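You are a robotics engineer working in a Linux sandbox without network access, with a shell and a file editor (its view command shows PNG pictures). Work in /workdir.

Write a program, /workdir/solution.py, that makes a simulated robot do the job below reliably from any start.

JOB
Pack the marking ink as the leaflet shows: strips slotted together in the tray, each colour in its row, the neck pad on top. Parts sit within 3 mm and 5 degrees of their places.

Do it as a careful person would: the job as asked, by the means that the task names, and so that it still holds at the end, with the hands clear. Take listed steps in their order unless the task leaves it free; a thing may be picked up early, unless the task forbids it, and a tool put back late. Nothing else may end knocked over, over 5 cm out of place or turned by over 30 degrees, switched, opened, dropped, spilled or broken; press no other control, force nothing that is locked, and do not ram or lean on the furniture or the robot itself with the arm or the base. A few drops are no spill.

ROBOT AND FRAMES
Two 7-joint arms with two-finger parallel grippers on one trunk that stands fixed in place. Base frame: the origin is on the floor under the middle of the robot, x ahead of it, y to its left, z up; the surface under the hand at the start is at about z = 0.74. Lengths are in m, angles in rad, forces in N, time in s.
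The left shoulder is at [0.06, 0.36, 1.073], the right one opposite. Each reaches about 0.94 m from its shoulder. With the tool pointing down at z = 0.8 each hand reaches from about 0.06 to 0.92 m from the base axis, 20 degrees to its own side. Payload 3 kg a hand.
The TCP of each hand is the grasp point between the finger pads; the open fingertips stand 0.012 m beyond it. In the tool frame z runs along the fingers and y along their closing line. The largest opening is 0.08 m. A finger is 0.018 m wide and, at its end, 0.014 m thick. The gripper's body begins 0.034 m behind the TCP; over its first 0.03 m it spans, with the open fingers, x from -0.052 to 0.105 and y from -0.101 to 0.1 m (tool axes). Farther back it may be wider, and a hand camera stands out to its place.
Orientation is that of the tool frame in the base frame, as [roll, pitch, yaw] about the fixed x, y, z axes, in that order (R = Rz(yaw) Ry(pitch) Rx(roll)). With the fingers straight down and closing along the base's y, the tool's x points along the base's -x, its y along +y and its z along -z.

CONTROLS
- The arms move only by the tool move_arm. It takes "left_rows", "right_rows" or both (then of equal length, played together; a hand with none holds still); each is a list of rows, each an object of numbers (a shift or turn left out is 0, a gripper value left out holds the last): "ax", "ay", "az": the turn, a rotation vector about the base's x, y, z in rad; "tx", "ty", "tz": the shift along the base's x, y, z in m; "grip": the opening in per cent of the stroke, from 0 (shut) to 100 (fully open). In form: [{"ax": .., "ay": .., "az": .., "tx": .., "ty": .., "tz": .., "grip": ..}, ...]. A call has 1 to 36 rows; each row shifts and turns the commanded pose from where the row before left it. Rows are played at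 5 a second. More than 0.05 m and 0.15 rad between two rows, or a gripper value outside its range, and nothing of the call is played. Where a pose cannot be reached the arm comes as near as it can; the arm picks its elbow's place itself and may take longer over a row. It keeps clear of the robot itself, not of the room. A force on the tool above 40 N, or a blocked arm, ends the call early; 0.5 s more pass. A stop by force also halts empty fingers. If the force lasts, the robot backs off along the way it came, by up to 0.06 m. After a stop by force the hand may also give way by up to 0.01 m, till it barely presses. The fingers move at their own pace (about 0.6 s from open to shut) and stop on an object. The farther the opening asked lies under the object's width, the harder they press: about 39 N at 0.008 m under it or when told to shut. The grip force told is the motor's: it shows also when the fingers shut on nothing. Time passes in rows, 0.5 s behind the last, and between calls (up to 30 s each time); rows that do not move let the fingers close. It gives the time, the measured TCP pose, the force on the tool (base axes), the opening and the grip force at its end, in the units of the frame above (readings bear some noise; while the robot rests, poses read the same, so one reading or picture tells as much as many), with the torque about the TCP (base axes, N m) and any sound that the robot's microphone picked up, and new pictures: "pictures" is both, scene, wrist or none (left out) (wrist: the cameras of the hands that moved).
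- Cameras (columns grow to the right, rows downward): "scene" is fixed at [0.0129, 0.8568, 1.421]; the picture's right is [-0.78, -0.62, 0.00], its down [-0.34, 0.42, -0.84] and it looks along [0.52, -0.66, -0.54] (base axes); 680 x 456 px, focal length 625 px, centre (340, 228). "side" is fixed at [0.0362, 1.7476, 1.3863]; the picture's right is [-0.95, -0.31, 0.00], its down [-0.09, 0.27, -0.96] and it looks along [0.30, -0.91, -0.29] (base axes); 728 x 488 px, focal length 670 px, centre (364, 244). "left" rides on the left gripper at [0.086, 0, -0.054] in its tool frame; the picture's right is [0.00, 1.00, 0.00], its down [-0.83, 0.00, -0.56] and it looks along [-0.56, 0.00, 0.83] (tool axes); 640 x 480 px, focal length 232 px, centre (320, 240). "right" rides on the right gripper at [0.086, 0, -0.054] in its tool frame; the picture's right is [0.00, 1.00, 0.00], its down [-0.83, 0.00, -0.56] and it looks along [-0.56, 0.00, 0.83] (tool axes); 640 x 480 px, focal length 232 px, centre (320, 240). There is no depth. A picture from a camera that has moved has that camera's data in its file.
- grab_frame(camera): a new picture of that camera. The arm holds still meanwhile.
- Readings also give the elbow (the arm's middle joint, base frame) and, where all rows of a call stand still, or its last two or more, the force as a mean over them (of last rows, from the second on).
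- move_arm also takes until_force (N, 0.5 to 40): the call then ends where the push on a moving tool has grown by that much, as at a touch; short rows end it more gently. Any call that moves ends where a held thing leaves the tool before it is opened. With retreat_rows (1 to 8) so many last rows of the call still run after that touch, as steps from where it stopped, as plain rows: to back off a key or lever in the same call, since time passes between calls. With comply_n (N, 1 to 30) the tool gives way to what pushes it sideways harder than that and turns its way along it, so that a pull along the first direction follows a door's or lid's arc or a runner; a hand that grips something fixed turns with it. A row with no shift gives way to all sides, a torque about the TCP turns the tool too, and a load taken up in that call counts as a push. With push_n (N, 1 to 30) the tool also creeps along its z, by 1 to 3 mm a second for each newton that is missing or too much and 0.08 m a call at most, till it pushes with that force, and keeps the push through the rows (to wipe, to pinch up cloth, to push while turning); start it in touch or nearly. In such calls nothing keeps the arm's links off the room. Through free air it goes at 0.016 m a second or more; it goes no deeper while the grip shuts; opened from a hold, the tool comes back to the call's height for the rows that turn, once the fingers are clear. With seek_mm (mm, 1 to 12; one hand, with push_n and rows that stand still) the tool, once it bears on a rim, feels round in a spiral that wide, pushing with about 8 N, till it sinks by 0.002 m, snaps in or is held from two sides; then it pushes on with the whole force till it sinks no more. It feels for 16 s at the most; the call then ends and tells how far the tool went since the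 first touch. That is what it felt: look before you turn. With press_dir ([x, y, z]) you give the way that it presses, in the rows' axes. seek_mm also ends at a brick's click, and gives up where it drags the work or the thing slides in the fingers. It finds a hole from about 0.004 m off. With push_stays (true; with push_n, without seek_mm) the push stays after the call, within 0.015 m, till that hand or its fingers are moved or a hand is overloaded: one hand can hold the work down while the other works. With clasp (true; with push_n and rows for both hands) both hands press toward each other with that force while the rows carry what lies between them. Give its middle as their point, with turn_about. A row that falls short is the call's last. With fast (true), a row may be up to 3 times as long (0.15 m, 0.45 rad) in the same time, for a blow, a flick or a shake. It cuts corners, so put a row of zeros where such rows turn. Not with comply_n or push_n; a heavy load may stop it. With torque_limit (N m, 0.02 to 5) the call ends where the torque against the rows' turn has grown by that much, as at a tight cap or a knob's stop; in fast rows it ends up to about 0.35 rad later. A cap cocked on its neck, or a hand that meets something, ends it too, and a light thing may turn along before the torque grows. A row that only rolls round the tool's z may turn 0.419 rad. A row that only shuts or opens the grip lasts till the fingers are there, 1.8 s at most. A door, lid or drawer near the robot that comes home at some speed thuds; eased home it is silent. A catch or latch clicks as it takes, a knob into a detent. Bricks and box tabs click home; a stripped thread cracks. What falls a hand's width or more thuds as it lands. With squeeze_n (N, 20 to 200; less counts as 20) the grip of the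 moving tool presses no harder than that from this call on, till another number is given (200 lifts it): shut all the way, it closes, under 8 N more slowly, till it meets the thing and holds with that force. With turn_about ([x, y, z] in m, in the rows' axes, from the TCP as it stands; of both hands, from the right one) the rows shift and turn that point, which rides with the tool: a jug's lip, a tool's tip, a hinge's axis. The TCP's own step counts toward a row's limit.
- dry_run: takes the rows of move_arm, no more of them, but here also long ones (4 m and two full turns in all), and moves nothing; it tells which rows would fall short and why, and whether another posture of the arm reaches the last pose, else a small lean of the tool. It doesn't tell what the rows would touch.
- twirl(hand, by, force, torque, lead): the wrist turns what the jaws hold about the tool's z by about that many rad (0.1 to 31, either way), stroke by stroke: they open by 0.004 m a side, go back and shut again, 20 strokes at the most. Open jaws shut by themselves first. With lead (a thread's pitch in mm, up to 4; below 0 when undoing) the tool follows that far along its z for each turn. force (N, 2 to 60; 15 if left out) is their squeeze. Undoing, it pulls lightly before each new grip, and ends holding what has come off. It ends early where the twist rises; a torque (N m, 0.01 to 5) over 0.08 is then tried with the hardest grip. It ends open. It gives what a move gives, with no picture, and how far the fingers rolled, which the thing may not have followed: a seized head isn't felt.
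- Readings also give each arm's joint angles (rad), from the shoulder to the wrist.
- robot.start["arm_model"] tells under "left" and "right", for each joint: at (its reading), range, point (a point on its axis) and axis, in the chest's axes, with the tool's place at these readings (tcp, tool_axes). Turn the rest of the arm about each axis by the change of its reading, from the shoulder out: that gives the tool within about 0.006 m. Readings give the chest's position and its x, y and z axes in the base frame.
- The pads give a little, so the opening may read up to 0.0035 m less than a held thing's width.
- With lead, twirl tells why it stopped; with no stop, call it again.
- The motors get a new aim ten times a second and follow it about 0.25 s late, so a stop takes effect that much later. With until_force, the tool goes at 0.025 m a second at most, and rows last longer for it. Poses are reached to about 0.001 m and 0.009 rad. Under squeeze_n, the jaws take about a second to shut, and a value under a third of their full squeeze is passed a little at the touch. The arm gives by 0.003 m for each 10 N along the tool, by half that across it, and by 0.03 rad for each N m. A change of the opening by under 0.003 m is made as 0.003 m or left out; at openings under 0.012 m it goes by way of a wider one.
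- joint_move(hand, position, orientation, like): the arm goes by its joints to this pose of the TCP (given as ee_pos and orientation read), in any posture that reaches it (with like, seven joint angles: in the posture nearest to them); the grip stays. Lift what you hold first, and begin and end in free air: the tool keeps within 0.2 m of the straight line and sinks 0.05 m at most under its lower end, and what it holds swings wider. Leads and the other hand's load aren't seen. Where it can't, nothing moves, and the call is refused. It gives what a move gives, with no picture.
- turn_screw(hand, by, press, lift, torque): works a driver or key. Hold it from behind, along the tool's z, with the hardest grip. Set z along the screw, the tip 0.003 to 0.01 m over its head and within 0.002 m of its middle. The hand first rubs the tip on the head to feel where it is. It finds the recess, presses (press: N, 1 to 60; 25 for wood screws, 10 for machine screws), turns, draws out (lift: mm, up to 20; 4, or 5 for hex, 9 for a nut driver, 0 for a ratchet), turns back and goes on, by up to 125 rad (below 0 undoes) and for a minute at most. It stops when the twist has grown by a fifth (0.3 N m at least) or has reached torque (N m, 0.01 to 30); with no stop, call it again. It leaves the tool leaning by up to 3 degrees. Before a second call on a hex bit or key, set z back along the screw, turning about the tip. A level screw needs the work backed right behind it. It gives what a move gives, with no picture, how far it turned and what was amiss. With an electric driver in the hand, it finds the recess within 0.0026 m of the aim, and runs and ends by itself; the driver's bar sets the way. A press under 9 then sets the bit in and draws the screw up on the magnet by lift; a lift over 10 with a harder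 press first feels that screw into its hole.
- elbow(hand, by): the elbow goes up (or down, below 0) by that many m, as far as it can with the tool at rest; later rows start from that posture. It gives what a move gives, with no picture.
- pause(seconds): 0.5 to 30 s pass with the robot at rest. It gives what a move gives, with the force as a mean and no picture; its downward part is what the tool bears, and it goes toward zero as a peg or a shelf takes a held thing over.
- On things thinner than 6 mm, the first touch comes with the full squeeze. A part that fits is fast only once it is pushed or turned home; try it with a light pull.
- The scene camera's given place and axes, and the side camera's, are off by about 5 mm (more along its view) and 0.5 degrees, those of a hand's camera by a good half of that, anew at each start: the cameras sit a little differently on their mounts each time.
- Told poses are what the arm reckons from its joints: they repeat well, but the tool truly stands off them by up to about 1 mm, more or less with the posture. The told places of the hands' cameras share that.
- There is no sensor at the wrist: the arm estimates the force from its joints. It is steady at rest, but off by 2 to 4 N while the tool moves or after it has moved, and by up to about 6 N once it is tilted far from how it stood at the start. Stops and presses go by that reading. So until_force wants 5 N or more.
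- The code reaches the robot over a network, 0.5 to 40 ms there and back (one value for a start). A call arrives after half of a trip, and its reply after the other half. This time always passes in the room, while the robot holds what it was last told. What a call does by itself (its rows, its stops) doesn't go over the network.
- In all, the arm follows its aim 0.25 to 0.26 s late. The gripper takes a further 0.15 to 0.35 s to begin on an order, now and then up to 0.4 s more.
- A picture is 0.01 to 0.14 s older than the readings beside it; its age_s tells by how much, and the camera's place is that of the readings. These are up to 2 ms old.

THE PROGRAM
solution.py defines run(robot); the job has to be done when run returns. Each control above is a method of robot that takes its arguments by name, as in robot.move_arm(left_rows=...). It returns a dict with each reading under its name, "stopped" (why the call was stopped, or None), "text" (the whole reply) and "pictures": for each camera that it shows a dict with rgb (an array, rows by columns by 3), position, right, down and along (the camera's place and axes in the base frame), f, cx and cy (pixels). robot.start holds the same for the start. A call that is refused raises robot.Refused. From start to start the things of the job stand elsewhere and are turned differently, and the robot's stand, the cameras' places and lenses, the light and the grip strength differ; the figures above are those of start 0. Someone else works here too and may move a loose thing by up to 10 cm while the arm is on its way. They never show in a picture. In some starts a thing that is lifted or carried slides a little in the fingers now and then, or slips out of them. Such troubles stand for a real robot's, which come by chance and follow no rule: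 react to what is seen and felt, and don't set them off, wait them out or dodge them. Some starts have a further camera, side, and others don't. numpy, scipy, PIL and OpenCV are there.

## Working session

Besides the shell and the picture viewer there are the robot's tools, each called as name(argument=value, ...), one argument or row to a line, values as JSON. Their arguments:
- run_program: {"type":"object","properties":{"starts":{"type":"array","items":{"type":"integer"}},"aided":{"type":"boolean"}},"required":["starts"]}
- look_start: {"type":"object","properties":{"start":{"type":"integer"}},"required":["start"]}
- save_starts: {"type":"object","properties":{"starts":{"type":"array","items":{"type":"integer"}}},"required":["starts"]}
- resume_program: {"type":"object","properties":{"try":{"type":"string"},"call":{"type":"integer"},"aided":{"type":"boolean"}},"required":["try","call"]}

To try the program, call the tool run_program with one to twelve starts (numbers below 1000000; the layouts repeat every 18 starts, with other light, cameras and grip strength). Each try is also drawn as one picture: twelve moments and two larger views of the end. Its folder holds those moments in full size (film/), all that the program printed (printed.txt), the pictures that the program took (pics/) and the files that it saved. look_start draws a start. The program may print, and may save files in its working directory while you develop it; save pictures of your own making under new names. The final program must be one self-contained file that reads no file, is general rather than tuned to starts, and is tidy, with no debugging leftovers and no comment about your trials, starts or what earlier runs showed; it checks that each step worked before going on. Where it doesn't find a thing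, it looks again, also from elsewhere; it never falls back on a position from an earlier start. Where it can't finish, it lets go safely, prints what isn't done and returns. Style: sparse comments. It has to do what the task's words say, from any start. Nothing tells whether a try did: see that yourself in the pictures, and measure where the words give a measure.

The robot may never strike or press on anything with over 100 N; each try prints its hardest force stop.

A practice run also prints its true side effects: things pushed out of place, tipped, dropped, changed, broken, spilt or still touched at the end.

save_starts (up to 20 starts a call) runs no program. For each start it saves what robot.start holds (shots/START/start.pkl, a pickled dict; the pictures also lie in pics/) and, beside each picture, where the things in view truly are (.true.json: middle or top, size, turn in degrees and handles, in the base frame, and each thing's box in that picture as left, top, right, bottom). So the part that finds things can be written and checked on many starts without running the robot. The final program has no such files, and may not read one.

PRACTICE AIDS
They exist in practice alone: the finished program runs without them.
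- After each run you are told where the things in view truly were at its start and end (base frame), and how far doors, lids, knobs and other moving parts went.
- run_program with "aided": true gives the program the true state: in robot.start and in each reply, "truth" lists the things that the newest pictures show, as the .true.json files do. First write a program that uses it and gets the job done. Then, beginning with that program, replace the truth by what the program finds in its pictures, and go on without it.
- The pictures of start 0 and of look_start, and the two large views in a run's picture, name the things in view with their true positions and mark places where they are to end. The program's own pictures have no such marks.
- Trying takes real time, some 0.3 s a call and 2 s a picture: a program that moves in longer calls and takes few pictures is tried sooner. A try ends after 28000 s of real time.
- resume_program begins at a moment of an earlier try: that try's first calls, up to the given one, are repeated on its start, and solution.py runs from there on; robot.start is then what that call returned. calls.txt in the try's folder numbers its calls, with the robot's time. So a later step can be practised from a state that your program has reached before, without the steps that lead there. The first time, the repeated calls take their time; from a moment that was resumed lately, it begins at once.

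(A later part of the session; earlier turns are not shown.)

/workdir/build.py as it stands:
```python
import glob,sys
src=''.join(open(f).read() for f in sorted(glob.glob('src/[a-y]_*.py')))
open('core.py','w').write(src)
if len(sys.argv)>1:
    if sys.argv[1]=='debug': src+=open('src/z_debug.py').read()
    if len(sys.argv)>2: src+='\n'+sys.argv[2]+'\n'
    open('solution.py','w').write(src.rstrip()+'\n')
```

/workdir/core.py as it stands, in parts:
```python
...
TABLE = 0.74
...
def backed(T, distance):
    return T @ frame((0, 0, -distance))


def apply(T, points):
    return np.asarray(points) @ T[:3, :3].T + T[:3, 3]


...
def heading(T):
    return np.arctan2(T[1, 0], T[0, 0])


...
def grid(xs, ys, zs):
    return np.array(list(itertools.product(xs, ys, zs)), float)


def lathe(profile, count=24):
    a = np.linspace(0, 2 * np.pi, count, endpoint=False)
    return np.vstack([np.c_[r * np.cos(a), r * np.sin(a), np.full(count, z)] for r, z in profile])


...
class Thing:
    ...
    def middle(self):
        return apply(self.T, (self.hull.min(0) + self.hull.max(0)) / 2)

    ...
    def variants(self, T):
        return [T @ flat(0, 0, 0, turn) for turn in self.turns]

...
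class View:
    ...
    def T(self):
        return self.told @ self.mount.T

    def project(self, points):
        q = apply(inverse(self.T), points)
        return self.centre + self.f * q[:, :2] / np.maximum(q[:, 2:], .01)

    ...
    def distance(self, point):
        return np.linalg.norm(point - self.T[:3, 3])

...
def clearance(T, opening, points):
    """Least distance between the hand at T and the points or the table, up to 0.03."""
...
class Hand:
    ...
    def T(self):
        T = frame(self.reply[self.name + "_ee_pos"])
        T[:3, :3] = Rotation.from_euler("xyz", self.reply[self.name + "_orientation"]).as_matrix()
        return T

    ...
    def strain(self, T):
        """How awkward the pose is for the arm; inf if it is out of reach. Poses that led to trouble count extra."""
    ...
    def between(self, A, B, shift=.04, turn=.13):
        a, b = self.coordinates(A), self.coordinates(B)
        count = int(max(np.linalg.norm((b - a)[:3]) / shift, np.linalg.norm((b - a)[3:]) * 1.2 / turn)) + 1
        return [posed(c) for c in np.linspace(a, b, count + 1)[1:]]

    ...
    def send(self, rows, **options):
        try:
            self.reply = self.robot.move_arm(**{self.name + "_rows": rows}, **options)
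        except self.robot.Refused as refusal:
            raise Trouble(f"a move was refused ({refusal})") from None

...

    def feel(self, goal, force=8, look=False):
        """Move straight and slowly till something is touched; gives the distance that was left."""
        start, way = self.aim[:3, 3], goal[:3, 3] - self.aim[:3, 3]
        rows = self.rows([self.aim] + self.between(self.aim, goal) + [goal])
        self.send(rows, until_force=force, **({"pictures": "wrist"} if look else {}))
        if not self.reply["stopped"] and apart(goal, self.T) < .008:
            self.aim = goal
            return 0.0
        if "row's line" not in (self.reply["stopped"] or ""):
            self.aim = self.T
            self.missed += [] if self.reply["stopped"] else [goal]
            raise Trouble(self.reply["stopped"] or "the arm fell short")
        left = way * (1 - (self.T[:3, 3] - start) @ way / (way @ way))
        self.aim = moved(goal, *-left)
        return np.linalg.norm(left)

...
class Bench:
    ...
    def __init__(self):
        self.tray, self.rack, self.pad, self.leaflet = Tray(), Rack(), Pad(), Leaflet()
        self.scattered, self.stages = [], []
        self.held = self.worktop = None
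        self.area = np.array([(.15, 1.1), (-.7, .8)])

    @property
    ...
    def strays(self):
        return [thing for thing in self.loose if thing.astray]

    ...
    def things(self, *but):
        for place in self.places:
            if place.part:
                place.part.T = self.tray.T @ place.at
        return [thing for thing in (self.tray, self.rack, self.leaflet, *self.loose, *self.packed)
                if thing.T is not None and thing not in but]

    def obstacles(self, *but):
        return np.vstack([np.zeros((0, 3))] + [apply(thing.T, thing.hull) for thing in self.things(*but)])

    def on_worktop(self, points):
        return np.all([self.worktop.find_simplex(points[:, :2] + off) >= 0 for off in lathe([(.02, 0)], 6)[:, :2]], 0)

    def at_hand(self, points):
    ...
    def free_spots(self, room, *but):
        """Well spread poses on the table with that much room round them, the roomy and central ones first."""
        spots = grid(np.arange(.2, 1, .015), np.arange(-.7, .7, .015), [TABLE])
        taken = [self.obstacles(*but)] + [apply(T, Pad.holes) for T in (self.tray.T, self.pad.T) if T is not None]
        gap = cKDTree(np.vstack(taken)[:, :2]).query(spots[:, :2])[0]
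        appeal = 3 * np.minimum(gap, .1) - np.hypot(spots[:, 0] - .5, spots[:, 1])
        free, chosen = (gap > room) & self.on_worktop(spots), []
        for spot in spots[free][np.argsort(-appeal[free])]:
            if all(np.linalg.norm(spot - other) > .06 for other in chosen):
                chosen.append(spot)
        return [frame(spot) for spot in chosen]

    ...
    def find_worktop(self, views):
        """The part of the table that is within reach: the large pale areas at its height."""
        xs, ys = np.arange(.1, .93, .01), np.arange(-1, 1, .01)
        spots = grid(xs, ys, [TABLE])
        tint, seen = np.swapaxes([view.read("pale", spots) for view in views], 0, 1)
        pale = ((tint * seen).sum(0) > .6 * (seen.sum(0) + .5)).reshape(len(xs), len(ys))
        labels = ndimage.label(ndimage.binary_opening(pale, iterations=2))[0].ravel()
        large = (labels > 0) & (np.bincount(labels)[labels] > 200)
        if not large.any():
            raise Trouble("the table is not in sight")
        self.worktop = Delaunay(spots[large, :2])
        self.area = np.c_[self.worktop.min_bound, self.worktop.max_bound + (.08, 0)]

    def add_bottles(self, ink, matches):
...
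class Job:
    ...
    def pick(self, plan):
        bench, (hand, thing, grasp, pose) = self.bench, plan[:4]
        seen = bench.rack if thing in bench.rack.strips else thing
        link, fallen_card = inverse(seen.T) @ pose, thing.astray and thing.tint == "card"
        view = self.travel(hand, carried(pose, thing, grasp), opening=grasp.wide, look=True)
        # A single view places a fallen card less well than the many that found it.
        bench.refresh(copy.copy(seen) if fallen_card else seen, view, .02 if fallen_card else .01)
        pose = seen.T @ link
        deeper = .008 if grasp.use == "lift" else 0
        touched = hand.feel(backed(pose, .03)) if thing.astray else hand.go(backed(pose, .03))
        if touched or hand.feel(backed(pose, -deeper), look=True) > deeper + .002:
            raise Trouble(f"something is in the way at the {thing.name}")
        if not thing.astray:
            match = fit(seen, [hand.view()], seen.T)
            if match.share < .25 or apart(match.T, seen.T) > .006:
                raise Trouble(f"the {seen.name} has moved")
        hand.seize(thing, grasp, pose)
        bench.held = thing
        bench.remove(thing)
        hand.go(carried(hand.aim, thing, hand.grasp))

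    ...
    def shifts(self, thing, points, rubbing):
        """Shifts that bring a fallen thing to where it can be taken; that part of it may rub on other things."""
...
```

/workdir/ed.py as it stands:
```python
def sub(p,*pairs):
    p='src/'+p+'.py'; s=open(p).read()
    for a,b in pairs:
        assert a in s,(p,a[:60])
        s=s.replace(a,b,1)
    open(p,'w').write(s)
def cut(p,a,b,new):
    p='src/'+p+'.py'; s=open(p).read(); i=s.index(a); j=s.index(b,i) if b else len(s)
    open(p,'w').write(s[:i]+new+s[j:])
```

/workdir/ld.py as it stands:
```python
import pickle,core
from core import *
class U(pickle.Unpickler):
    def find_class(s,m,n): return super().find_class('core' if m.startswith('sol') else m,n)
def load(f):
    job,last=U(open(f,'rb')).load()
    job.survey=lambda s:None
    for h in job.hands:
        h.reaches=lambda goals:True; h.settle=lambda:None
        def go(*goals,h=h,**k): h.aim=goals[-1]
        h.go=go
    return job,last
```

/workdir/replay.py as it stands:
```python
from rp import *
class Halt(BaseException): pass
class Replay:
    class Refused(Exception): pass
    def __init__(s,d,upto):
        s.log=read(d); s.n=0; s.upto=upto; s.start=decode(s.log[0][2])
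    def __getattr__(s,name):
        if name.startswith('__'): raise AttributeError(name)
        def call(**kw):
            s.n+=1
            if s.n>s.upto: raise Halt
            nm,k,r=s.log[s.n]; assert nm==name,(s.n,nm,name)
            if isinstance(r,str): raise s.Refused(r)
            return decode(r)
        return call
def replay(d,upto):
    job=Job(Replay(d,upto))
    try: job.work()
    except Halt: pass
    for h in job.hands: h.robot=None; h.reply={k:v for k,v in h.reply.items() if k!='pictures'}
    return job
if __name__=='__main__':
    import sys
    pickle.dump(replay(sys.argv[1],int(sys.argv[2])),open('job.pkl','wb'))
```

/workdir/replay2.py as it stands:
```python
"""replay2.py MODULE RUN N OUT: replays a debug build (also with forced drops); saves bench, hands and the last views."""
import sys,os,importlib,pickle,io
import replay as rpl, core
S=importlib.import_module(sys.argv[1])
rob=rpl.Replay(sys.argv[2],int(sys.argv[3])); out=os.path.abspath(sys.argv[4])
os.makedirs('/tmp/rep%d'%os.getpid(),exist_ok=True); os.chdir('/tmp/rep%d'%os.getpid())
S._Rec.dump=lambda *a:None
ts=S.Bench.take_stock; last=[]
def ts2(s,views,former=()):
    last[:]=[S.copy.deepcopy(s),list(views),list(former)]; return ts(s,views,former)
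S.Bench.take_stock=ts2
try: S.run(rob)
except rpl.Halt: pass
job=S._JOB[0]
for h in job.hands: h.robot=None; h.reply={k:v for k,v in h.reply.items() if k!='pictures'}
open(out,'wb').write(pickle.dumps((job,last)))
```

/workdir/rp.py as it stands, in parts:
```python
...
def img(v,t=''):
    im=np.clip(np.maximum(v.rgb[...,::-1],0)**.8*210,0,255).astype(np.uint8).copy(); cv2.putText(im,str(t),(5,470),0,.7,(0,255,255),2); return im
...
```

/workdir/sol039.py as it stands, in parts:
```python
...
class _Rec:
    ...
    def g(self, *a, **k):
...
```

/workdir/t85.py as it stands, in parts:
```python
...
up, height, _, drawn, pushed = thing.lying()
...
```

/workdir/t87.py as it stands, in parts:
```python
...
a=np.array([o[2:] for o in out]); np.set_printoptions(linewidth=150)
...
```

```bash
cd /workdir && cat > e5.py <<'E'
from ed import *
sub('e_job',
('''        self.area = np.array([(.15, 1.1), (-.7, .8)])
''','''        self.area, self.wall = np.array([(.15, 1.1), (-.7, .8)]), np.zeros((0, 3))
'''),
('np.vstack([np.zeros((0, 3))] + [apply(thing.T, thing.hull) for thing in self.things(*but)])','np.vstack([self.wall] + [apply(thing.T, thing.hull) for thing in self.things(*but)])'),
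('''    def on_worktop(self, points):
        return np.all([self.worktop.find_simplex(points[:, :2] + off) >= 0 for off in lathe([(.02, 0)], 6)[:, :2]], 0)
''','''    def on_worktop(self, points, margin=.02):
        return np.all([self.worktop.find_simplex((points + off)[:, :2]) >= 0 for off in lathe([(margin, 0)], 8)], 0)
'''),
('(gap > room) & self.on_worktop(spots), []','(gap > room) & self.on_worktop(spots, max(.6 * room, .03)), []'),
('''the large pale areas at its height."""''','''the large pale areas at its height.
        Behind the leaflet comes the wall; the strip of table before it is left alone."""'''),
('''        self.worktop = Delaunay(spots[large, :2])
        self.area = np.c_[self.worktop.min_bound, self.worktop.max_bound + (.08, 0)]
''','''        spots, back = spots[large, :2], apply(self.leaflet.T, self.leaflet.hull)[:, 0].max() + .05
        self.wall = grid([back], ys[::3], TABLE + np.arange(0, .5, .03))
        self.worktop = Delaunay(spots[spots[:, 0] < back - .11])
        self.area = np.c_[spots.min(0), spots.max(0) + (.08, 0)]
'''))
sub('d_hand',
('''    def feel(self, goal, force=8, look=False):
        """Move straight and slowly till something is touched; gives the distance that was left."""''','''    def feel(self, goal, force=8, look=False, step=.04):
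        """Move straight and slowly till something is touched; gives the distance that was left."""'''),
('self.between(self.aim, goal) + [goal])\n        self.send(rows, until','self.between(self.aim, goal, step) + [goal])\n        self.send(rows, until'))
sub('f_job',
('''        deeper = .008 if grasp.use == "lift" else 0
''','''        deeper, step = (.008, .002) if grasp.use == "lift" else (0, .04)
'''),
('hand.feel(backed(pose, -deeper), look=True) >','hand.feel(backed(pose, -deeper), look=True, step=step) >'))
E
python e5.py && python build.py && python replay2.py sol039 039_start268 71 j268.pkl 2>&1 | tail -3; cat > t90.py <<'E'
from ld import *
from rp import Run,img,mont
import sys
job,(B0,views,former)=load(sys.argv[1]); B=job.bench; B.wall=np.zeros((0,3)); thing=B.strays[0]; points=B.obstacles(thing)
vs=sorted(views,key=lambda v:v.distance(thing.middle))[:8:2]
ims=[]
for v in vs:
    u=v.project(thing.middle[None])[0]; im=img(v); x,y=int(np.clip(u[0]-160,0,320)),int(np.clip(u[1]-120,0,240)); ims.append(cv2.resize(im[y:y+240,x:x+320],(480,360)))
cv2.imwrite('v/a.png',np.vstack([np.hstack(ims[:2]),np.hstack(ims[2:])]))
print([(t.name,t.T[:2,3].round(3),round(np.degrees(heading(t.T)))) for t in (B.tray,B.rack,B.pad,B.leaflet)],thing.T.round(2))
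c=sorted(((clearance(thing.T@g.T,g.wide,points),min(h.strain(V@g.T) for h in job.hands for V in thing.variants(thing.T) if np.allclose(V[:3,2],thing.T[:3,2],atol=.1)),g.use,round(g.cost,1)) for g in thing.grasps),reverse=True)
print([(round(a*1000),round(float(b),1),u,k) for a,b,u,k in c[:12]])
for rub in (0,.4): print(rub,[s[:2].round(2) for s in itertools.islice(job.shifts(thing,points,rub),12)])
E
python t90.py j268.pkl
```

```text
[('tray', array([ 0.648, -0.022]), -91), ('strip rack', array([0.676, 0.309]), -69), ('neck pad', array([0.482, 0.059]), 92), ('leaflet', array([0.813, 0.087]), -5)] [[-0.15 -0.75 -0.64  0.74]
 [ 0.95  0.07 -0.31  0.23]
 [ 0.28 -0.66  0.7   0.77]
 [ 0.    0.    0.    1.  ]]
[(-13, 3.0, 'hold', 3), (-13, 2.7, 'pack', 0.3), (-13, 2.7, 'pack', 1.0), (-14, 2.7, 'pack', 2.1), (-14, 2.7, 'pack', 2.6), (-14, 2.7, 'pack', 2.4), (-14, 2.7, 'pack', 0.6), (-15, 3.2, 'pack', 0.9), (-15, 3.0, 'pack', 0), (-15, 2.7, 'pack', 0.8), (-15, 2.7, 'pack', 1.3), (-15, 2.7, 'pack', 1.3)]
0 []
0.4 []
```

View /workdir/v/a.png

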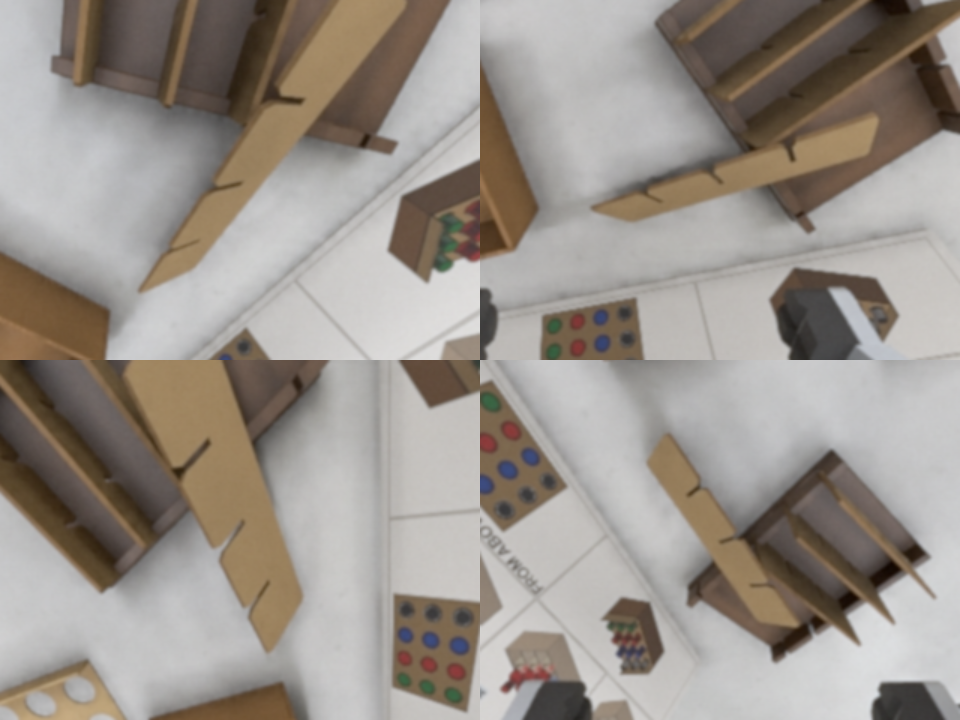

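```bash
cd /workdir && wc -l src/*.py && ls runs | tail -5 && cat summ.sh && python build.py debug "_DROPS={'strip':.25}; _MAX=4; _UPTO=5" && cp solution.py sol040.py
```

```text
   108 src/a_geom.py
   252 src/b_things.py
   346 src/c_see.py
   234 src/d_hand.py
   255 src/e_job.py
   640 src/f_job.py
   175 src/z_debug.py
  2010 total
039_start262
039_start265
039_start266
039_start267
039_start268
#!/bin/bash
for d in runs/$1_start${4:-*}; do echo "--- $d $(tail -1 $d/dbg.txt | cut -c1-100) $(cat $d/printed.txt | head -1 | cut -c1-70)"; grep -E "TROUBLE|seated.*False|RELAY|HANDOVER|SHOVE|stop:|sound|odd|Error|refused" $d/dbg.txt | grep -v "forced drop\|thud" | sed "s/!! TROUBLE/!!/; s/   sound //; s/ survey odd://; s/hand_over HANDOVER from/HO/; s/ moved \[[^]]*\]//; s/set_down //; s/['()]//g; s/, / /g" | cut -c1-${2:-130} | head -${3:-8}; done
```

run_program(
  starts=[261],
  aided=true,
)

```text
start 261: the program ran to its end; ended at 750 s after 224 calls; force stops 0; side effects: none; picture: runs/040_start261/film.png
truly, at the start (base frame, m): bottle tray middle [0.541, 0.07, 0.775], turned -9.0 degrees; long strip middle [0.528, 0.344, 0.785], turned -67.0 degrees; long strip middle [0.565, 0.359, 0.785], turned -67.0 degrees; short strip middle [0.418, 0.297, 0.785], turned -67.0 degrees; short strip middle [0.455, 0.313, 0.785], turned -67.0 degrees; short strip middle [0.491, 0.328, 0.785], turned -67.0 degrees; black marking ink bottle middle [0.48, -0.226, 0.788], turned -102.0 degrees; black marking ink bottle middle [0.588, -0.361, 0.788], turned 133.0 degrees; black marking ink bottle middle [0.564, -0.103, 0.788], turned 105.0 degrees; blue marking ink bottle middle [0.685, -0.26, 0.788], turned -171.0 degrees; blue marking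 ink bottle middle [0.263, -0.085, 0.788], turned 174.0 degrees; blue marking ink bottle middle [0.298, -0.22, 0.788], turned -37.0 degrees; red marking ink bottle middle [0.397, -0.245, 0.788], turned -108.0 degrees; red marking ink bottle middle [0.665, -0.123, 0.788], turned 106.0 degrees; red marking ink bottle middle [0.487, -0.377, 0.788], turned -146.0 degrees; green marking ink bottle middle [0.426, -0.135, 0.788], turned 167.0 degrees
truly, at the end (base frame, m): bottle tray middle [0.541, 0.07, 0.775], turned -9.0 degrees; long strip middle [0.526, 0.181, 0.741], turned -8.0 degrees; long strip middle [0.565, 0.36, 0.785], turned -67.0 degrees; short strip middle [0.418, 0.297, 0.785], turned -67.0 degrees; short strip middle [0.455, 0.313, 0.785], turned -67.0 degrees; short strip middle [0.492, 0.328, 0.785], turned -67.0 degrees; black marking ink bottle middle [0.48, -0.226, 0.788], turned -102.0 degrees; black marking ink bottle middle [0.588, -0.361, 0.788], turned 133.0 degrees; black marking ink bottle middle [0.564, -0.103, 0.788], turned 105.0 degrees; blue marking ink bottle middle [0.685, -0.26, 0.788], turned -171.0 degrees; blue marking ink bottle middle [0.263, -0.085, 0.788], turned 174.0 degrees; blue marking ink bottle middle [0.298, -0.22, 0.788], turned -37.0 degrees; red marking ink bottle middle [0.397, -0.245, 0.788], turned -108.0 degrees; red marking ink bottle middle [0.665, -0.123, 0.788], turned 106.0 degrees; red marking ink bottle middle [0.487, -0.377, 0.788], turned -146.0 degrees; green marking ink bottle middle [0.426, -0.135, 0.788], turned 167.0 degrees
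Stopped, since not all parts can be found. Not packed: 2 x long strip, 3 x short strip, 3 x black bottle, 3 x blue bottle, 3 x red bottle, 3 x green bottle, 1 x neck pad
```

```bash
cd /workdir && cat src/f_job.py
```

```text
# ---------------------------------------------------------------- the job

CARRY = TABLE + .12
LOOKOUTS = (
    {"left": (((.50, .40, 1.06), 0, -.3), ((.64, .14, 1.06), 0, -.2)),
     "right": (((.47, -.28, 1.06), 0, -.3), ((.68, -.16, 1.06), 0, -.2))},
    {"left": (((.66, .46, 1.06), -1.2, -.2), ((.42, .12, 1.06), -1.2, -.3)),
     "right": (((.42, -.10, 1.06), 1.2, -.3), ((.70, -.40, 1.06), 1.0, -.1))},
)
MEETING = (.46, 0, 1.02)
NUDGES = .002 * np.array([(0, 0, 0), (0, 1, 0), (0, -1, 0), (1, 0, 0), (-1, 0, 0)])
PLAY = .0023
ELBOW_ROOM = .13
SETBACKS = 20
Plan = collections.namedtuple("Plan", "hand thing grasp pick index put")


def carried(T, thing, grasp):
    """The tool pose over T at which the thing, held by this grasp, clears all others."""
    return moved(T, dz=max(CARRY - apply(T @ inverse(grasp.T), thing.hull)[:, 2].min(), .03))


def best_poses(hand, thing, T, grasp, opening, points):
    """Tool poses that hold the thing at T by this grasp, each with its cost, cheapest first."""
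    found, rise = [], carried(T @ grasp.T, thing, grasp)[2, 3] - (T @ grasp.T)[2, 3]
    points = points[np.linalg.norm(points - T[:3, 3], axis=1) < .42]
    for variant in thing.variants(T):
        pose = variant @ grasp.T
        cost = max(hand.strain(pose), hand.strain(moved(pose, dz=rise)))
        if cost < np.inf and (gap := clearance(pose, opening, points)) > .0015:
            found.append((cost + 1.5 * ramp(gap, .012, .0015), pose))
    return sorted(found, key=lambda option: option[0])


class Job:
    def __init__(self, robot):
        self.hands = [Hand(robot, name) for name in ("left", "right")]
        self.bench = Bench()
        self.active, self.rounds = self.hands[0], 0

    def other(self, hand):
        return self.hands[hand is self.hands[0]]

    # ---- moving about

    def route(self, hand, start, goal, thing=None, grasp=None):
        """Goals that lead from start to goal within reach and clear of all things, or None."""
        points = np.vstack([self.bench.obstacles(thing), self.other(hand).bulk])
        tree = cKDTree(points) if thing else None

        def margin(T):
            load = tree.query(apply(T @ inverse(grasp.T), thing.bulk))[0].min() - .01 if thing else 1
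            return min(load, hand.stretch(T) - .17, .714 - hand.stretch(T), clearance(T, .04, points) - .006)

        def passable(path):
            """Only the way out of a tight place may be narrow."""
            ahead, behind = itertools.tee(map(margin, path))
            return all(after > min(before + .002, 0) for before, after in zip(behind, itertools.islice(ahead, 1, None)))

        middle = (hand.coordinates(start) + hand.coordinates(goal)) / 2
        inward = -np.array([np.cos(hand.bearing(middle)), np.sin(hand.bearing(middle))])
        detours = [[]] + [[moved(posed(middle), *inward * pull, rise)] for pull, rise in (
            (.07, 0), (0, .05), (.15, .03), (-.1, 0), (.08, .09), (.25, .08), (.1, .15))]
        for via in detours:
            goals = via + [goal]
            if passable([T for A, B in zip([start] + via, goals) for T in hand.between(A, B, .025, .15)][:-1]):
                return goals
        return None

    def can_go(self, hand, goal, *further):
        way = self.route(hand, hand.aim, goal, hand.load, hand.grasp)
        return bool(way) and hand.reaches(way + list(further))

    def move(self, hand, goal, **options):
        self.active, way = hand, self.route(hand, hand.aim, goal, hand.load, hand.grasp)
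        if not way:
            raise Trouble("there is no clear way")
        # A loaded arm that has run into its joints' ends can't be unwound.
        if hand.load and not hand.reaches(way):
            hand.missed.append(goal)
            raise Trouble("the arm would fall short")
        return hand.go(*way, **options)

    def park(self, hand):
        if apart(hand.aim, hand.rest) > .01:
            self.move(hand, hand.rest, exact=False)
            hand.settle()

    def make_way(self, hand):
        self.park(self.other(hand))
        self.active = hand

    def travel(self, hand, goal, **options):
        self.make_way(hand)
        return self.move(hand, goal, **options)

    # ---- looking

    def look_from(self, hand, T):
        return hand.unmasked(self.travel(hand, T, opening=None if hand.load else .08, look=True, exact=False))

    def look_round(self):
        self.rounds += 1
        return [self.look_from(hand, tool(*spot)) for hand in sorted(self.hands, key=lambda h: h is not self.active)
                for spot in LOOKOUTS[(self.rounds - 1) % 2][hand.name]]

    def nearest(self, xy):
        return min(self.hands, key=lambda hand: np.linalg.norm(hand.shoulder[:2] - xy))

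    def look_closely(self, xy, hand):
        """Views of one spot with the wrist turned this way and that."""
        bearing, points, views = hand.bearing(xy), self.bench.obstacles(), []
        inward = -np.array([np.cos(bearing), np.sin(bearing)])
        self.make_way(hand)
        for turn, height, lean in ((1.4, .26, 0), (.7, .2, 0), (0, .21, -.25), (-.7, .2, 0), (-1.6, .26, 0)):
            z, yaw = TABLE + height + .04 * bool(hand.load), bearing + hand.side * turn
            poses = (tool((*(xy + inward * pull), z), yaw, lean) for pull in np.r_[.02:.5:.01, 0:-.2:-.01])
            T = next((T for T in poses if .25 < hand.stretch(T) < .69 and clearance(T, .08, points) > .029), None)
            if T is not None and self.can_go(hand, T):
                views.append(self.look_from(hand, T))
        return views

    def look_about(self, xy):
        """Views of one spot from above and aslant from all sides."""
        hand, points = self.nearest(xy), self.bench.obstacles()
        views = self.look_closely(xy, hand)
        for x, y, z in lathe([(.18, TABLE + .21)], 6):
            poses = [tool((xy[0] + x, xy[1] + y, z), np.arctan2(y, x) + turn) for turn in (-1.8, 1.8)]
            T = min(poses, key=hand.strain)
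            if hand.strain(T) < 1.2 and clearance(T, .08, points) > .029 and self.can_go(hand, T):
                views.append(self.look_from(hand, T))
        return views

    def survey(self, mishap):
        """Find all things anew, looking closer and from elsewhere for as long as something is amiss."""
        bench, views, visited = self.bench, self.look_round(), []
        former = bench.scattered
        for _ in range(7):
            complete = bench.take_stock(views, [thing for thing in former if thing not in bench.scattered])
            spots = [stray.middle[:2] for stray in bench.strays]
            if not complete:
                spots += [mishap] + [thing.middle[:2] for thing in former if bench.missing(thing.name) and all(
                    apart(thing.T, other.T) > .02 for other in bench.scattered)] + [bench.tray.xy]
            spots = [spot for spot in spots if all(np.linalg.norm(spot - other) > .12 for other in visited)]
            if complete and not spots:
                return
            visited += spots[:1]
            views += self.look_about(spots[0]) if spots else self.look_round()
        raise Stuck("not all parts can be found")

    def calibrate(self, hand, lookouts):
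        """Learn the seat of the hand's camera from near and far views of the tray."""
        tray = self.bench.tray
        views, hand.mount.T, hand.mount.swell = self.look_closely(tray.xy, hand), np.eye(4), 0.0
        match = fit(tray, views, tray.T, reaches=(16, 12, 8, 5, 3, 2, 2, 2), mount=hand.mount)
        if match.share < .7 or match.clash > .05:
            hand.mount.T, hand.mount.swell = np.eye(4), 0.0
            raise Trouble("the views of the tray disagree")
        far = [view for view in lookouts if view.mount is hand.mount]
        tray.T = fit(tray, views + far, match.T, reaches=(4, 3, 2, 2), mount=hand.mount).T
        return views

    def prepare(self):
        self.bench = bench = Bench()
        views = self.look_round()
        for thing in (bench.tray, bench.leaflet):
            thing.T = next(iter(search(thing, views, bench.area, 1)), None)
            if thing.T is None:
                raise Trouble(f"the {thing.name} is not in sight")
        for hand in sorted(self.hands, key=lambda h: h is not self.active):
            views += self.calibrate(hand, views)
        bench.find_worktop(views)
        if not bench.take_stock(views) and not bench.take_stock(views := self.look_round() + self.look_round()):
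            raise Trouble("not all parts can be found")
        bench.lay_out(bench.read_leaflet(views))

    # ---- planning

    def put_poses(self, hand, thing, T, grasp, points):
        if grasp.use != "pack" and (grasp.use != "stand" or self.bench.tray.covers(T[:3, 3])):
            return []
        return best_poses(hand, thing, T, grasp, grasp.narrow, points)[:2]

    def plans(self, things, targets):
        """Ways to take one of the things and set it down at one of the targets (None: only to take it),
        the cheapest first."""
        options = []
        around = [self.bench.obstacles(thing) for thing in things]
        everything = around[0] if len(things) == 1 else self.bench.obstacles()
        for grasp, hand in itertools.product(things[0].grasps, self.hands):
            if len(options) >= 8 and grasp.cost > sorted(cost for cost, _ in options)[7]:
                continue
            starts = [(*start, thing) for thing, points in zip(things, around)
                      for start in best_poses(hand, thing, thing.T, grasp, grasp.wide, points)[:2]]
            ends = [(0, None, None)] if targets is None else [
                (*end, index) for index, T in enumerate(targets if starts else ())
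                for end in self.put_poses(hand, things[0], T, grasp, everything)]
            base = grasp.cost + .2 * (hand is not self.active)
            options += [(base + a + b, Plan(hand, thing, grasp, pick, index, put))
                        for (a, pick, thing), (b, put, index) in itertools.product(starts, ends)]
        return [plan for _, plan in sorted(options, key=lambda option: option[0])]

    def choose(self, things, targets=None, later=()):
        """The first plan that the arm can follow. A grasp that can't put the thing down has to allow passing it on."""
        plans = (plan for plan in self.plans(things, targets) if plan.grasp.use in ("pack", "stand")
                 or self.meetings(plan.hand, plan.thing, plan.grasp, later, .014))
        for plan in itertools.islice(plans, 12):
            hand, thing, grasp, pick, _, put = plan
            self.make_way(hand)
            over = carried(pick, thing, grasp)
            onward = [] if put is None else self.route(hand, over, carried(put, thing, grasp), thing, grasp)
            if onward is not None and self.can_go(hand, over, pick, over, *onward, *[put][:len(onward)]):
                return plan
        return None

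    def can_take(self, thing, points=None):
        points = self.bench.obstacles(thing) if points is None else points
        return any(best_poses(hand, thing, thing.T, grasp, grasp.wide, points)
                   for grasp in thing.grasps for hand in self.hands)

    def rests(self, thing, targets=()):
        """Poses at which the thing can be put down, such that a hand can bring it on to the targets."""
        bench = self.bench
        spots = bench.rack.vacant if isinstance(thing, Strip) else bench.free_spots(thing.room, thing)
        return list(itertools.islice((T for T in spots[:24] if not targets or self.plans([thing.at(T)], targets)), 6))

    def meetings(self, giver, thing, held, targets, gap):
        """Grasps for the other hand, each with a pose in the air at which to pass it the load. They are those
        that serve for a target, or else those that leave room for the giver to take it back by one that does."""
        taker, points = self.other(giver), self.bench.obstacles(thing)
        turns = thing.variants(np.eye(4))[::len(thing.turns) // 8 or 1]

        def grasps(hand=None):
            return [grasp._replace(T=turn @ grasp.T) for grasp in thing.grasps if grasp.use != "lift" and (
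                not hand or any(self.put_poses(hand, thing, T, grasp, points) for T in targets)) for turn in turns]

        options = [grasp for grasp in grasps(taker) if room_for(held, grasp, gap)]
        if not options:
            last = grasps(giver)
            options = [grasp for grasp in grasps() if room_for(held, grasp, gap)
                       and (not last or any(room_for(grasp, other) for other in last))]
        found = []
        for grasp in sorted(options, key=lambda grasp: grasp.cost)[:32]:
            A, B = held.T, grasp.T
            axes = [5 * (backed(A, .2) - backed(B, .2))[:3, 3], (A + B)[:3, 2]]
            facing = Rotation.align_vectors([(0, giver.side, 0), (0, 0, -1)], axes)[0].as_rotvec()
            poses = [frame(MEETING, turn) @ frame(turn=facing) @ frame(-(A + B)[:3, 3] / 2)
                     for turn in grid((0, -.3, .3), (0, -.3), (0, -.5, .5, -1, 1))]
            costs = [grasp.cost + giver.strain(T @ A) + taker.strain(T @ B) + 2 * abs(((T @ A) - (T @ B))[0, 2])
                     for T in poses]
            found.append((min(costs), grasp, poses[np.argmin(costs)]))
        return [(grasp, T) for cost, grasp, T in sorted(found, key=lambda option: option[0]) if cost < np.inf]

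    # ---- handling

    def pick(self, plan):
        bench, (hand, thing, grasp, pose) = self.bench, plan[:4]
        seen = bench.rack if thing in bench.rack.strips else thing
        link, fallen_card = inverse(seen.T) @ pose, thing.astray and thing.tint == "card"
        view = self.travel(hand, carried(pose, thing, grasp), opening=grasp.wide, look=True)
        # A single view places a fallen card less well than the many that found it.
        bench.refresh(copy.copy(seen) if fallen_card else seen, view, .02 if fallen_card else .01)
        pose = seen.T @ link
        deeper, step = (.008, .002) if grasp.use == "lift" else (0, .04)
        touched = hand.feel(backed(pose, .03)) if thing.astray else hand.go(backed(pose, .03))
        if touched or hand.feel(backed(pose, -deeper), look=True, step=step) > deeper + .002:
            raise Trouble(f"something is in the way at the {thing.name}")
        if not thing.astray:
            match = fit(seen, [hand.view()], seen.T)
            if match.share < .25 or apart(match.T, seen.T) > .006:
                raise Trouble(f"the {seen.name} has moved")
        hand.seize(thing, grasp, pose)
        bench.held = thing
        bench.remove(thing)
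        hand.go(carried(hand.aim, thing, hand.grasp))

    def hand_over(self, giver, targets):
        thing, taker = giver.load, self.other(giver)
        for grasp, T in self.meetings(giver, thing, giver.grasp, targets, .01)[:10]:
            self.make_way(giver)
            if self.can_go(giver, T @ giver.grasp.T):
                views, pose = [self.move(giver, T @ giver.grasp.T, look=True)], T @ grasp.T
                if self.can_go(taker, backed(pose, .06), pose):
< truncated lines 284-352 >
...p)
        via = [over] if apart(over, hand.aim) > .006 else []
        hand.go(*via, moved(pose, dz=thing.entry + .018))
        for nudge in NUDGES:
            if nudge.any():
                hand.go(moved(hand.aim, dz=.008), moved(pose, *T[:3, :3] @ nudge + (0, 0, early + .005)))
            early = hand.feel(moved(pose, *T[:3, :3] @ nudge - (0, 0, .003)))
            if early < thing.leeway - .013 * nudge.any():
                break
        else:
            # A strip that has caught swings in the fingers; the other hand has to take it afresh.
            hand.grasp = hand.grasp._replace(use="hold" if isinstance(thing, Strip) else hand.grasp.use)
            raise Trouble(f"the {thing.name} does not go down to its place")
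        hand.grip(hand.grasp.narrow)
        hand.load, bench.held, thing.T = None, None, T
        if early > .01 and anchor and thing is not bench.pad:
            self.press_home(hand, thing, pose, early)
        return hand.go(over, look=True)

    @staticmethod
    def press_home(hand, thing, pose, early):
        """A part that touched too soon has slid in the fingers or is stuck; a press on its top tells which."""
        touch = moved(pose, dz=thing.body[:, 2].max() - apply(pose, grid((-.009, .009), [0], [.012]))[:, 2].min())
        hand.go(moved(touch, dz=early + .015))
        hand.grip(0)
        if hand.feel(moved(touch, dz=-.003), force=12) > .007:
            raise Trouble(f"the {thing.name} is stuck above its place")

    def bring(self, targets):
        """Pass the load between the hands till one can set it down at a target, the first ones preferred.
        Gives that hand, the target's index and the load's pose there."""
        for _ in range(4):
            hand = next(hand for hand in self.hands if hand.load)
            thing, grasp = hand.load, hand.grasp
            self.make_way(hand)
            for index, T in enumerate(targets):
                for _, pose in self.put_poses(hand, thing, T, grasp, self.bench.obstacles()):
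                    if self.can_go(hand, carried(pose, thing, grasp), pose):
                        return hand, index, pose @ inverse(grasp.T)
            self.hand_over(hand, targets)
        raise Trouble(f"the {thing.name} can't be set down")

    def set_down(self, hand, T):
        thing = hand.load
        self.put(hand, T, self.bench.rack if isinstance(thing, Strip) else None)
        self.bench.rest(thing)

    def seated(self, hand, place, thing, view):
        bench = self.bench
        if thing is bench.pad:
            views = self.look_about(bench.tray.xy)
            base = fit(bench.tray, [v.behind([thing.body]) for v in views], bench.tray.T)
            top = fit(thing, views, thing.T, reaches=(8, 5, 3, 2, 2))
            if not (base.good and top.good):
                raise Trouble("the neck pad does not show on the tray")
            bench.tray.T, thing.T = base.T, top.T
            return apart(top.T, base.T @ place.at) < .002
        bench.refresh(bench.tray, view, .015)
        T = bench.tray.T @ place.at
        return shows_strip([view], thing, T) if isinstance(thing, Strip) else shows_cap([view], thing, T)

    def inspect(self):
        """Measure the packed bottles; one that stands off its place counts as loose again. Tells if none does."""
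        bench = self.bench
        views = self.look_closely(bench.tray.xy, self.nearest(bench.tray.xy))
        if not bench.locate(bench.tray, views):
            raise Trouble("the tray is not in sight")
        for place in (place for place in bench.places if isinstance(place.part, Bottle)):
            T = bench.tray.T @ place.at
            match = match_in_cell(views, place.part, T)
            off = apart(match.T, T) if match else 0
            if off > PLAY and place.redone < 2 and self.plans([place.part], [T]):
                bench.scattered.append(place.part.at(match.T))
                place.part, place.redone = None, place.redone + 1
            elif off > .003:
                print(f"A {place.name} stays {1000 * off:.1f} mm off its place.")
        return not bench.strays

    def next_things(self, name):
        """Things of which one is to be moved now: a fallen one that may be in the way, else the parts that are due."""
        bench = self.bench
        due = [thing for thing in bench.loose if thing.name == name]
        for thing in bench.strays:
            if thing.tint == "card" or thing.middle[2] > TABLE + .025:
                on_tray = cKDTree(bench.tray.body).query(thing.body)[0].min() < .01 or bench.tray.covers(thing.middle)
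                others = [other for other in due if other is not thing]
                if on_tray or not any(map(self.can_take, others)) or self.can_take(thing):
                    return [thing]
        return due

    def step(self, places):
        """Bring one part to one of these places, or a step nearer to that; tells whether it is packed."""
        bench = self.bench
        things = self.next_things(places[0].name)
        targets = [bench.tray.T @ place.at for place in places if place.name == things[0].name]
        if plan := self.choose(things, targets):
            self.pick(plan)
            hand, index, T = plan.hand, plan.index, plan.put @ inverse(plan.grasp.T)
        elif plan := self.choose(things, later=targets):
            rests = self.rests(plan.thing, targets)
            self.pick(plan)
            hand, index, T = self.bring(targets + rests)
        else:
            self.make_room(things[0])
            return False
        if index >= len(targets):
            self.set_down(hand, T)
            return False
        view = self.put(hand, T, bench.tray)
        if not self.seated(hand, places[index], plan.thing, view):
            raise Trouble(f"the {plan.thing.name} does not sit right")
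        places[index].part = plan.thing
        for stray in [thing for thing in bench.strays if thing.tint == "card"][:1]:
            self.survey(stray.middle[:2])
        return True

    # ---- things that no hand can take where they are

    def make_room(self, thing):
        """Move something out of the way, or drag the thing to where it can be taken."""
        bench, around = self.bench, cKDTree(apply(thing.T, thing.hull)[:, :2])
        gaps = {other: around.query(apply(other.T, other.hull)[:, :2])[0].min()
                for other in bench.loose if other is not thing and not isinstance(other, Strip)}
        near = sorted((other for other in gaps if gaps[other] < ELBOW_ROOM), key=gaps.get)
        blockers = [other for k, other in enumerate(near, 1) if self.can_take(thing, bench.obstacles(thing, *near[:k]))]
        if not (any(self.set_aside(other, around) for other in blockers[:1]) or self.drag(thing, 0)
                or any(self.set_aside(other, around) for other in near[:3]) or self.drag(thing, .4)):
            raise Stuck(f"no hand can take the {thing.name}")

    def set_aside(self, thing, around):
        spots = self.bench.free_spots(thing.room, thing)
        for T in [T for T in spots if around.query(T[:2, 3])[0] > ELBOW_ROOM + thing.room][:20]:
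            if plan := self.choose([thing], [T]):
                self.pick(plan)
                self.set_down(plan.hand, plan.put @ inverse(plan.grasp.T))
                return True
        return False

    def shifts(self, thing, points, rubbing):
        """Shifts that bring a fallen thing to where it can be taken; that part of it may rub on other things."""
        up, height, _, drawn, pushed = thing.lying()
        level = Rotation.align_vectors([(0, 0, 1)], [up])[0].as_rotvec()
        T = frame((*thing.middle[:2], TABLE + height), level) @ frame(-thing.middle) @ thing.T
        area = apply(T, thing.bulk)
        props = cKDTree(area[:, :2]).query(points[:, :2])[0] < .012
        others = cKDTree(points[~props & (points[:, 2] < TABLE + .08), :2])
        options = []
        for shift in (length * way for length in np.arange(.04, .28, .03) for way in drawn + pushed):
            swept = area + np.linspace(0, 1, 24)[:, None, None] * shift
            rubbed = np.mean(others.query(swept[..., :2])[0].min(0) < .008)
            if rubbed <= rubbing and self.bench.on_worktop(area + shift).all():
                options.append((rubbed, shift))
        return (shift for _, shift in sorted(options, key=lambda option: option[0])
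                if all(self.can_take(thing.at(moved(T, *part * shift)), points) for part in (.8, 1)))

    @staticmethod
    def strokes(thing, shift):
        """Where the fingertips begin in order to shift the thing, their way, and the hand's method for it."""
        up, height, spots, _, pushed = thing.lying()
        if any(way @ unit(shift) > .9 for way in pushed):
            behind = spots.mean(0) - .043 * unit(shift)
            return [((*behind[:2], TABLE + z), shift + .011 * unit(shift), Hand.push) for z in (.012, .022, .028)]
        spots = sorted(spots, key=lambda spot: spot[2] - .3 * spot @ unit(shift))
        return [(spot + up * height, shift + (0, 0, TABLE + height - spot[2]), Hand.wipe) for spot in spots]

    def drag(self, thing, rubbing):
        """Move a fallen thing with the shut fingers to where it can be taken."""
        if not thing.astray or thing is self.bench.pad:
            return False
        points = self.bench.obstacles(thing)
        for shift in itertools.islice(self.shifts(thing, points, rubbing), 12):
            for (tip, way, method), lean, hand, yaw in itertools.product(
                    self.strokes(thing, shift), (0, -.4, .4, .8), self.hands, np.radians(np.arange(0, 360, 30))):
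                start = backed(tool(tip, yaw, lean), .012 + .009 * abs(lean))
                end = moved(start, *way)
                path = [moved(start, dz=CARRY - tip[2]), start, end, moved(end, dz=CARRY - tip[2] - way[2])]
                if max(map(hand.strain, path)) < 2.2 and all(
                        clearance(pose, 0, points) > .002 for pose in [start] + hand.between(start, end, .015)):
                    self.make_way(hand)
                    if self.route(hand, path[3], hand.rest) and self.can_go(hand, *path):
                        self.move(hand, path[0], opening=0)
                        method(hand, start, way * (1, 1, 0))
                        hand.go(moved(hand.aim, dz=path[3][2, 3] - hand.aim[2, 3]), exact=False)
                        self.survey((thing.middle + shift)[:2])
                        return True
        return False

    # ---- setbacks

    def withdraw(self):
        """Draw the working hand back and up, with its load if it still has it."""
        bench, hand = self.bench, self.active
        for each in self.hands:
            each.load = each.load if each.holding else None
        bench.held = self.hands[0].load or self.hands[1].load
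        if hand.load:
            rise = carried(hand.aim, hand.load, hand.grasp)[2, 3] - hand.aim[2, 3]
        else:
            if hand.reply[hand.name + "_grip_force"] > 5:
                hand.grip(min(hand.opening + .013, .08))
            if clearance(hand.aim, hand.opening, np.vstack([bench.obstacles(), self.other(hand).bulk])) < .02:
                hand.go(backed(hand.aim, .03), exact=False)
            rise = CARRY + .088 - hand.aim[2, 3]
        if rise > .031:
            hand.go(moved(hand.aim, dz=rise), exact=False)

    def put_back(self):
        if self.bench.held:
            hand, _, T = self.bring(self.rests(self.bench.held))
            self.set_down(hand, T)

    def lay_down(self):
        """Lower the load onto free table however it sits in the fingers, and tell where."""
        for hand in (hand for hand in self.hands if hand.load):
            thing, grasp = hand.load, hand.grasp
            self.make_way(hand)
            for spot in (T[:3, 3] for room in (.13, .1, .07, .04) for T in self.bench.free_spots(room)[:12]):
                T = tool(spot, hand.bearing(spot))
                low = moved(T, dz=max(TABLE - apply(T @ inverse(grasp.T), thing.bulk)[:, 2].min(), .014))
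                if self.can_go(hand, over := carried(low, thing, grasp), low):
                    self.move(hand, over)
                    hand.feel(low)
                    hand.grip(grasp.wide)
                    hand.load = self.bench.held = None
                    hand.go(over)
                    return spot[:2]
            raise Stuck(f"there is no room for the {thing.name}")
        return None

    def work(self):
        setbacks = lost = 0
        while True:
            try:
                if lost:
                    spot = self.active.T[:2, 3]
                    self.active.shunned.append(self.active.T)
                    self.withdraw()
                    if lost > 2 and self.bench.held:
                        spot = self.lay_down()
                if not self.bench.stages:
                    self.prepare()
                elif lost:
                    self.survey(spot)
                    self.put_back()
                lost = 0
                stage = next((stage for stage in self.bench.stages if not all(place.part for place in stage)), None)
                if not stage:
                    return
                if stage is self.bench.stages[-1] and not self.bench.strays and not self.inspect():
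                    continue
                setbacks += 1
                if self.step([place for place in stage if not place.part]):
                    setbacks = 0
                    for hand in self.hands:
                        hand.shunned, hand.missed = [], []
                if setbacks > SETBACKS:
                    raise Trouble(f"the {stage[0].name} can't be brought to its place")
            except Trouble as trouble:
                setbacks, lost = setbacks + (6 if isinstance(trouble, Stuck) else 2), lost + 1
                if setbacks > SETBACKS:
                    raise

    def let_go(self):
        """Lower the load where it is, till it touches."""
        for hand in (hand for hand in self.hands if hand.load):
            above = hand.aim
            hand.feel(moved(above, dz=TABLE - hand.bulk[:, 2].min()))
            hand.grip(hand.grasp.wide)
            hand.load = self.bench.held = None
            hand.go(above, exact=False)

    def finish(self):
        """Leave with empty hands, whatever came before."""
        parking = [lambda hand=hand: self.park(hand) for hand in self.hands]
        for action in (self.withdraw, self.put_back, self.lay_down, self.let_go, *parking):
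            try:
                action()
            except Trouble as trouble:
                print("While clearing the hands:", trouble)


def run(robot):
    job = Job(robot)
    try:
        job.work()
    except Trouble as trouble:
        left = collections.Counter(PARTS) - collections.Counter(part.name for part in job.bench.packed)
        print(f"Stopped, since {trouble}. Not packed:", ", ".join(f"{count} x {name}" for name, count in left.items()))
    job.finish()
```

```bash
cd /workdir && ./summ.sh 040 150 20; tail -25 runs/040_start261/dbg.txt | cut -c1-220
```

```text
--- runs/040_start261 END 224 750.2 Stopped, since not all parts can be found. Not packed: 2 x long strip,
FORCED DROP 34 long strip 6 11
62 113s [long  [0.526 0.181 0.741] -8.0 90] seen lon0.527,0.181!z0.742,t89,h-98
76 155s RELAY 0.7100,-0.4600,0.7400,180.0
76 155s make_room RELAY room for lon0.527,0.181!z0.742,t89,h-98
!! 76 154.7 make_room no hand can take the long strip
!! 148 467.1 survey not all parts can be found
!! 223 747.4 survey not all parts can be found
196 561s take_stock False lon0.527,0.181!z0.742,t89,h-98
200 593s settle UNWOUND [-0.5 -0.8  0.   2.7  0.   1.3 -0.5]
202 599s locate tray (0.5428,0.0697,0.7400,-8.6) s0.73 c0.00 h4207
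202 599s locate leaflet (0.6815,0.1089,0.7400,-4.8) s0.81 c0.02 h1390
202 599s locate strip rack (0.4932,0.3280,0.7400,-67.1) s0.80 c0.01 h5986
202 599s locate neck pad None none
202 599s take_stock False lon0.527,0.181!z0.742,t89,h-98
207 631s locate tray (0.5428,0.0697,0.7400,-8.6) s0.73 c0.00 h4765
207 631s locate leaflet (0.6815,0.1087,0.7400,-4.6) s0.82 c0.02 h1608
207 631s locate strip rack (0.4932,0.3280,0.7400,-67.1) s0.80 c0.01 h6700
207 631s locate neck pad None none
207 631s take_stock False lon0.527,0.181!z0.742,t89,h-98
212 667s locate tray (0.5428,0.0697,0.7400,-8.6) s0.72 c0.00 h5021
212 667s locate leaflet (0.6815,0.1088,0.7400,-4.6) s0.83 c0.02 h1720
212 667s locate strip rack (0.4932,0.3280,0.7400,-67.1) s0.79 c0.02 h7290
212 667s locate neck pad None none
212 667s take_stock False lon0.527,0.181!z0.742,t89,h-98
216 701s settle UNWOUND [-0.5 -0.8  0.   2.7  0.   1.3 -0.5]
218 706s locate tray (0.5427,0.0697,0.7400,-8.6) s0.72 c0.00 h5591
218 706s locate leaflet (0.6815,0.1086,0.7400,-4.4) s0.83 c0.02 h1939
218 706s locate strip rack (0.4932,0.3281,0.7400,-67.1) s0.79 c0.01 h7994
218 706s locate neck pad None none
218 706s take_stock False lon0.527,0.180!z0.742,t90,h-98
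!! TROUBLE 223 747.4 survey not all parts can be found
END 224 750.2
```

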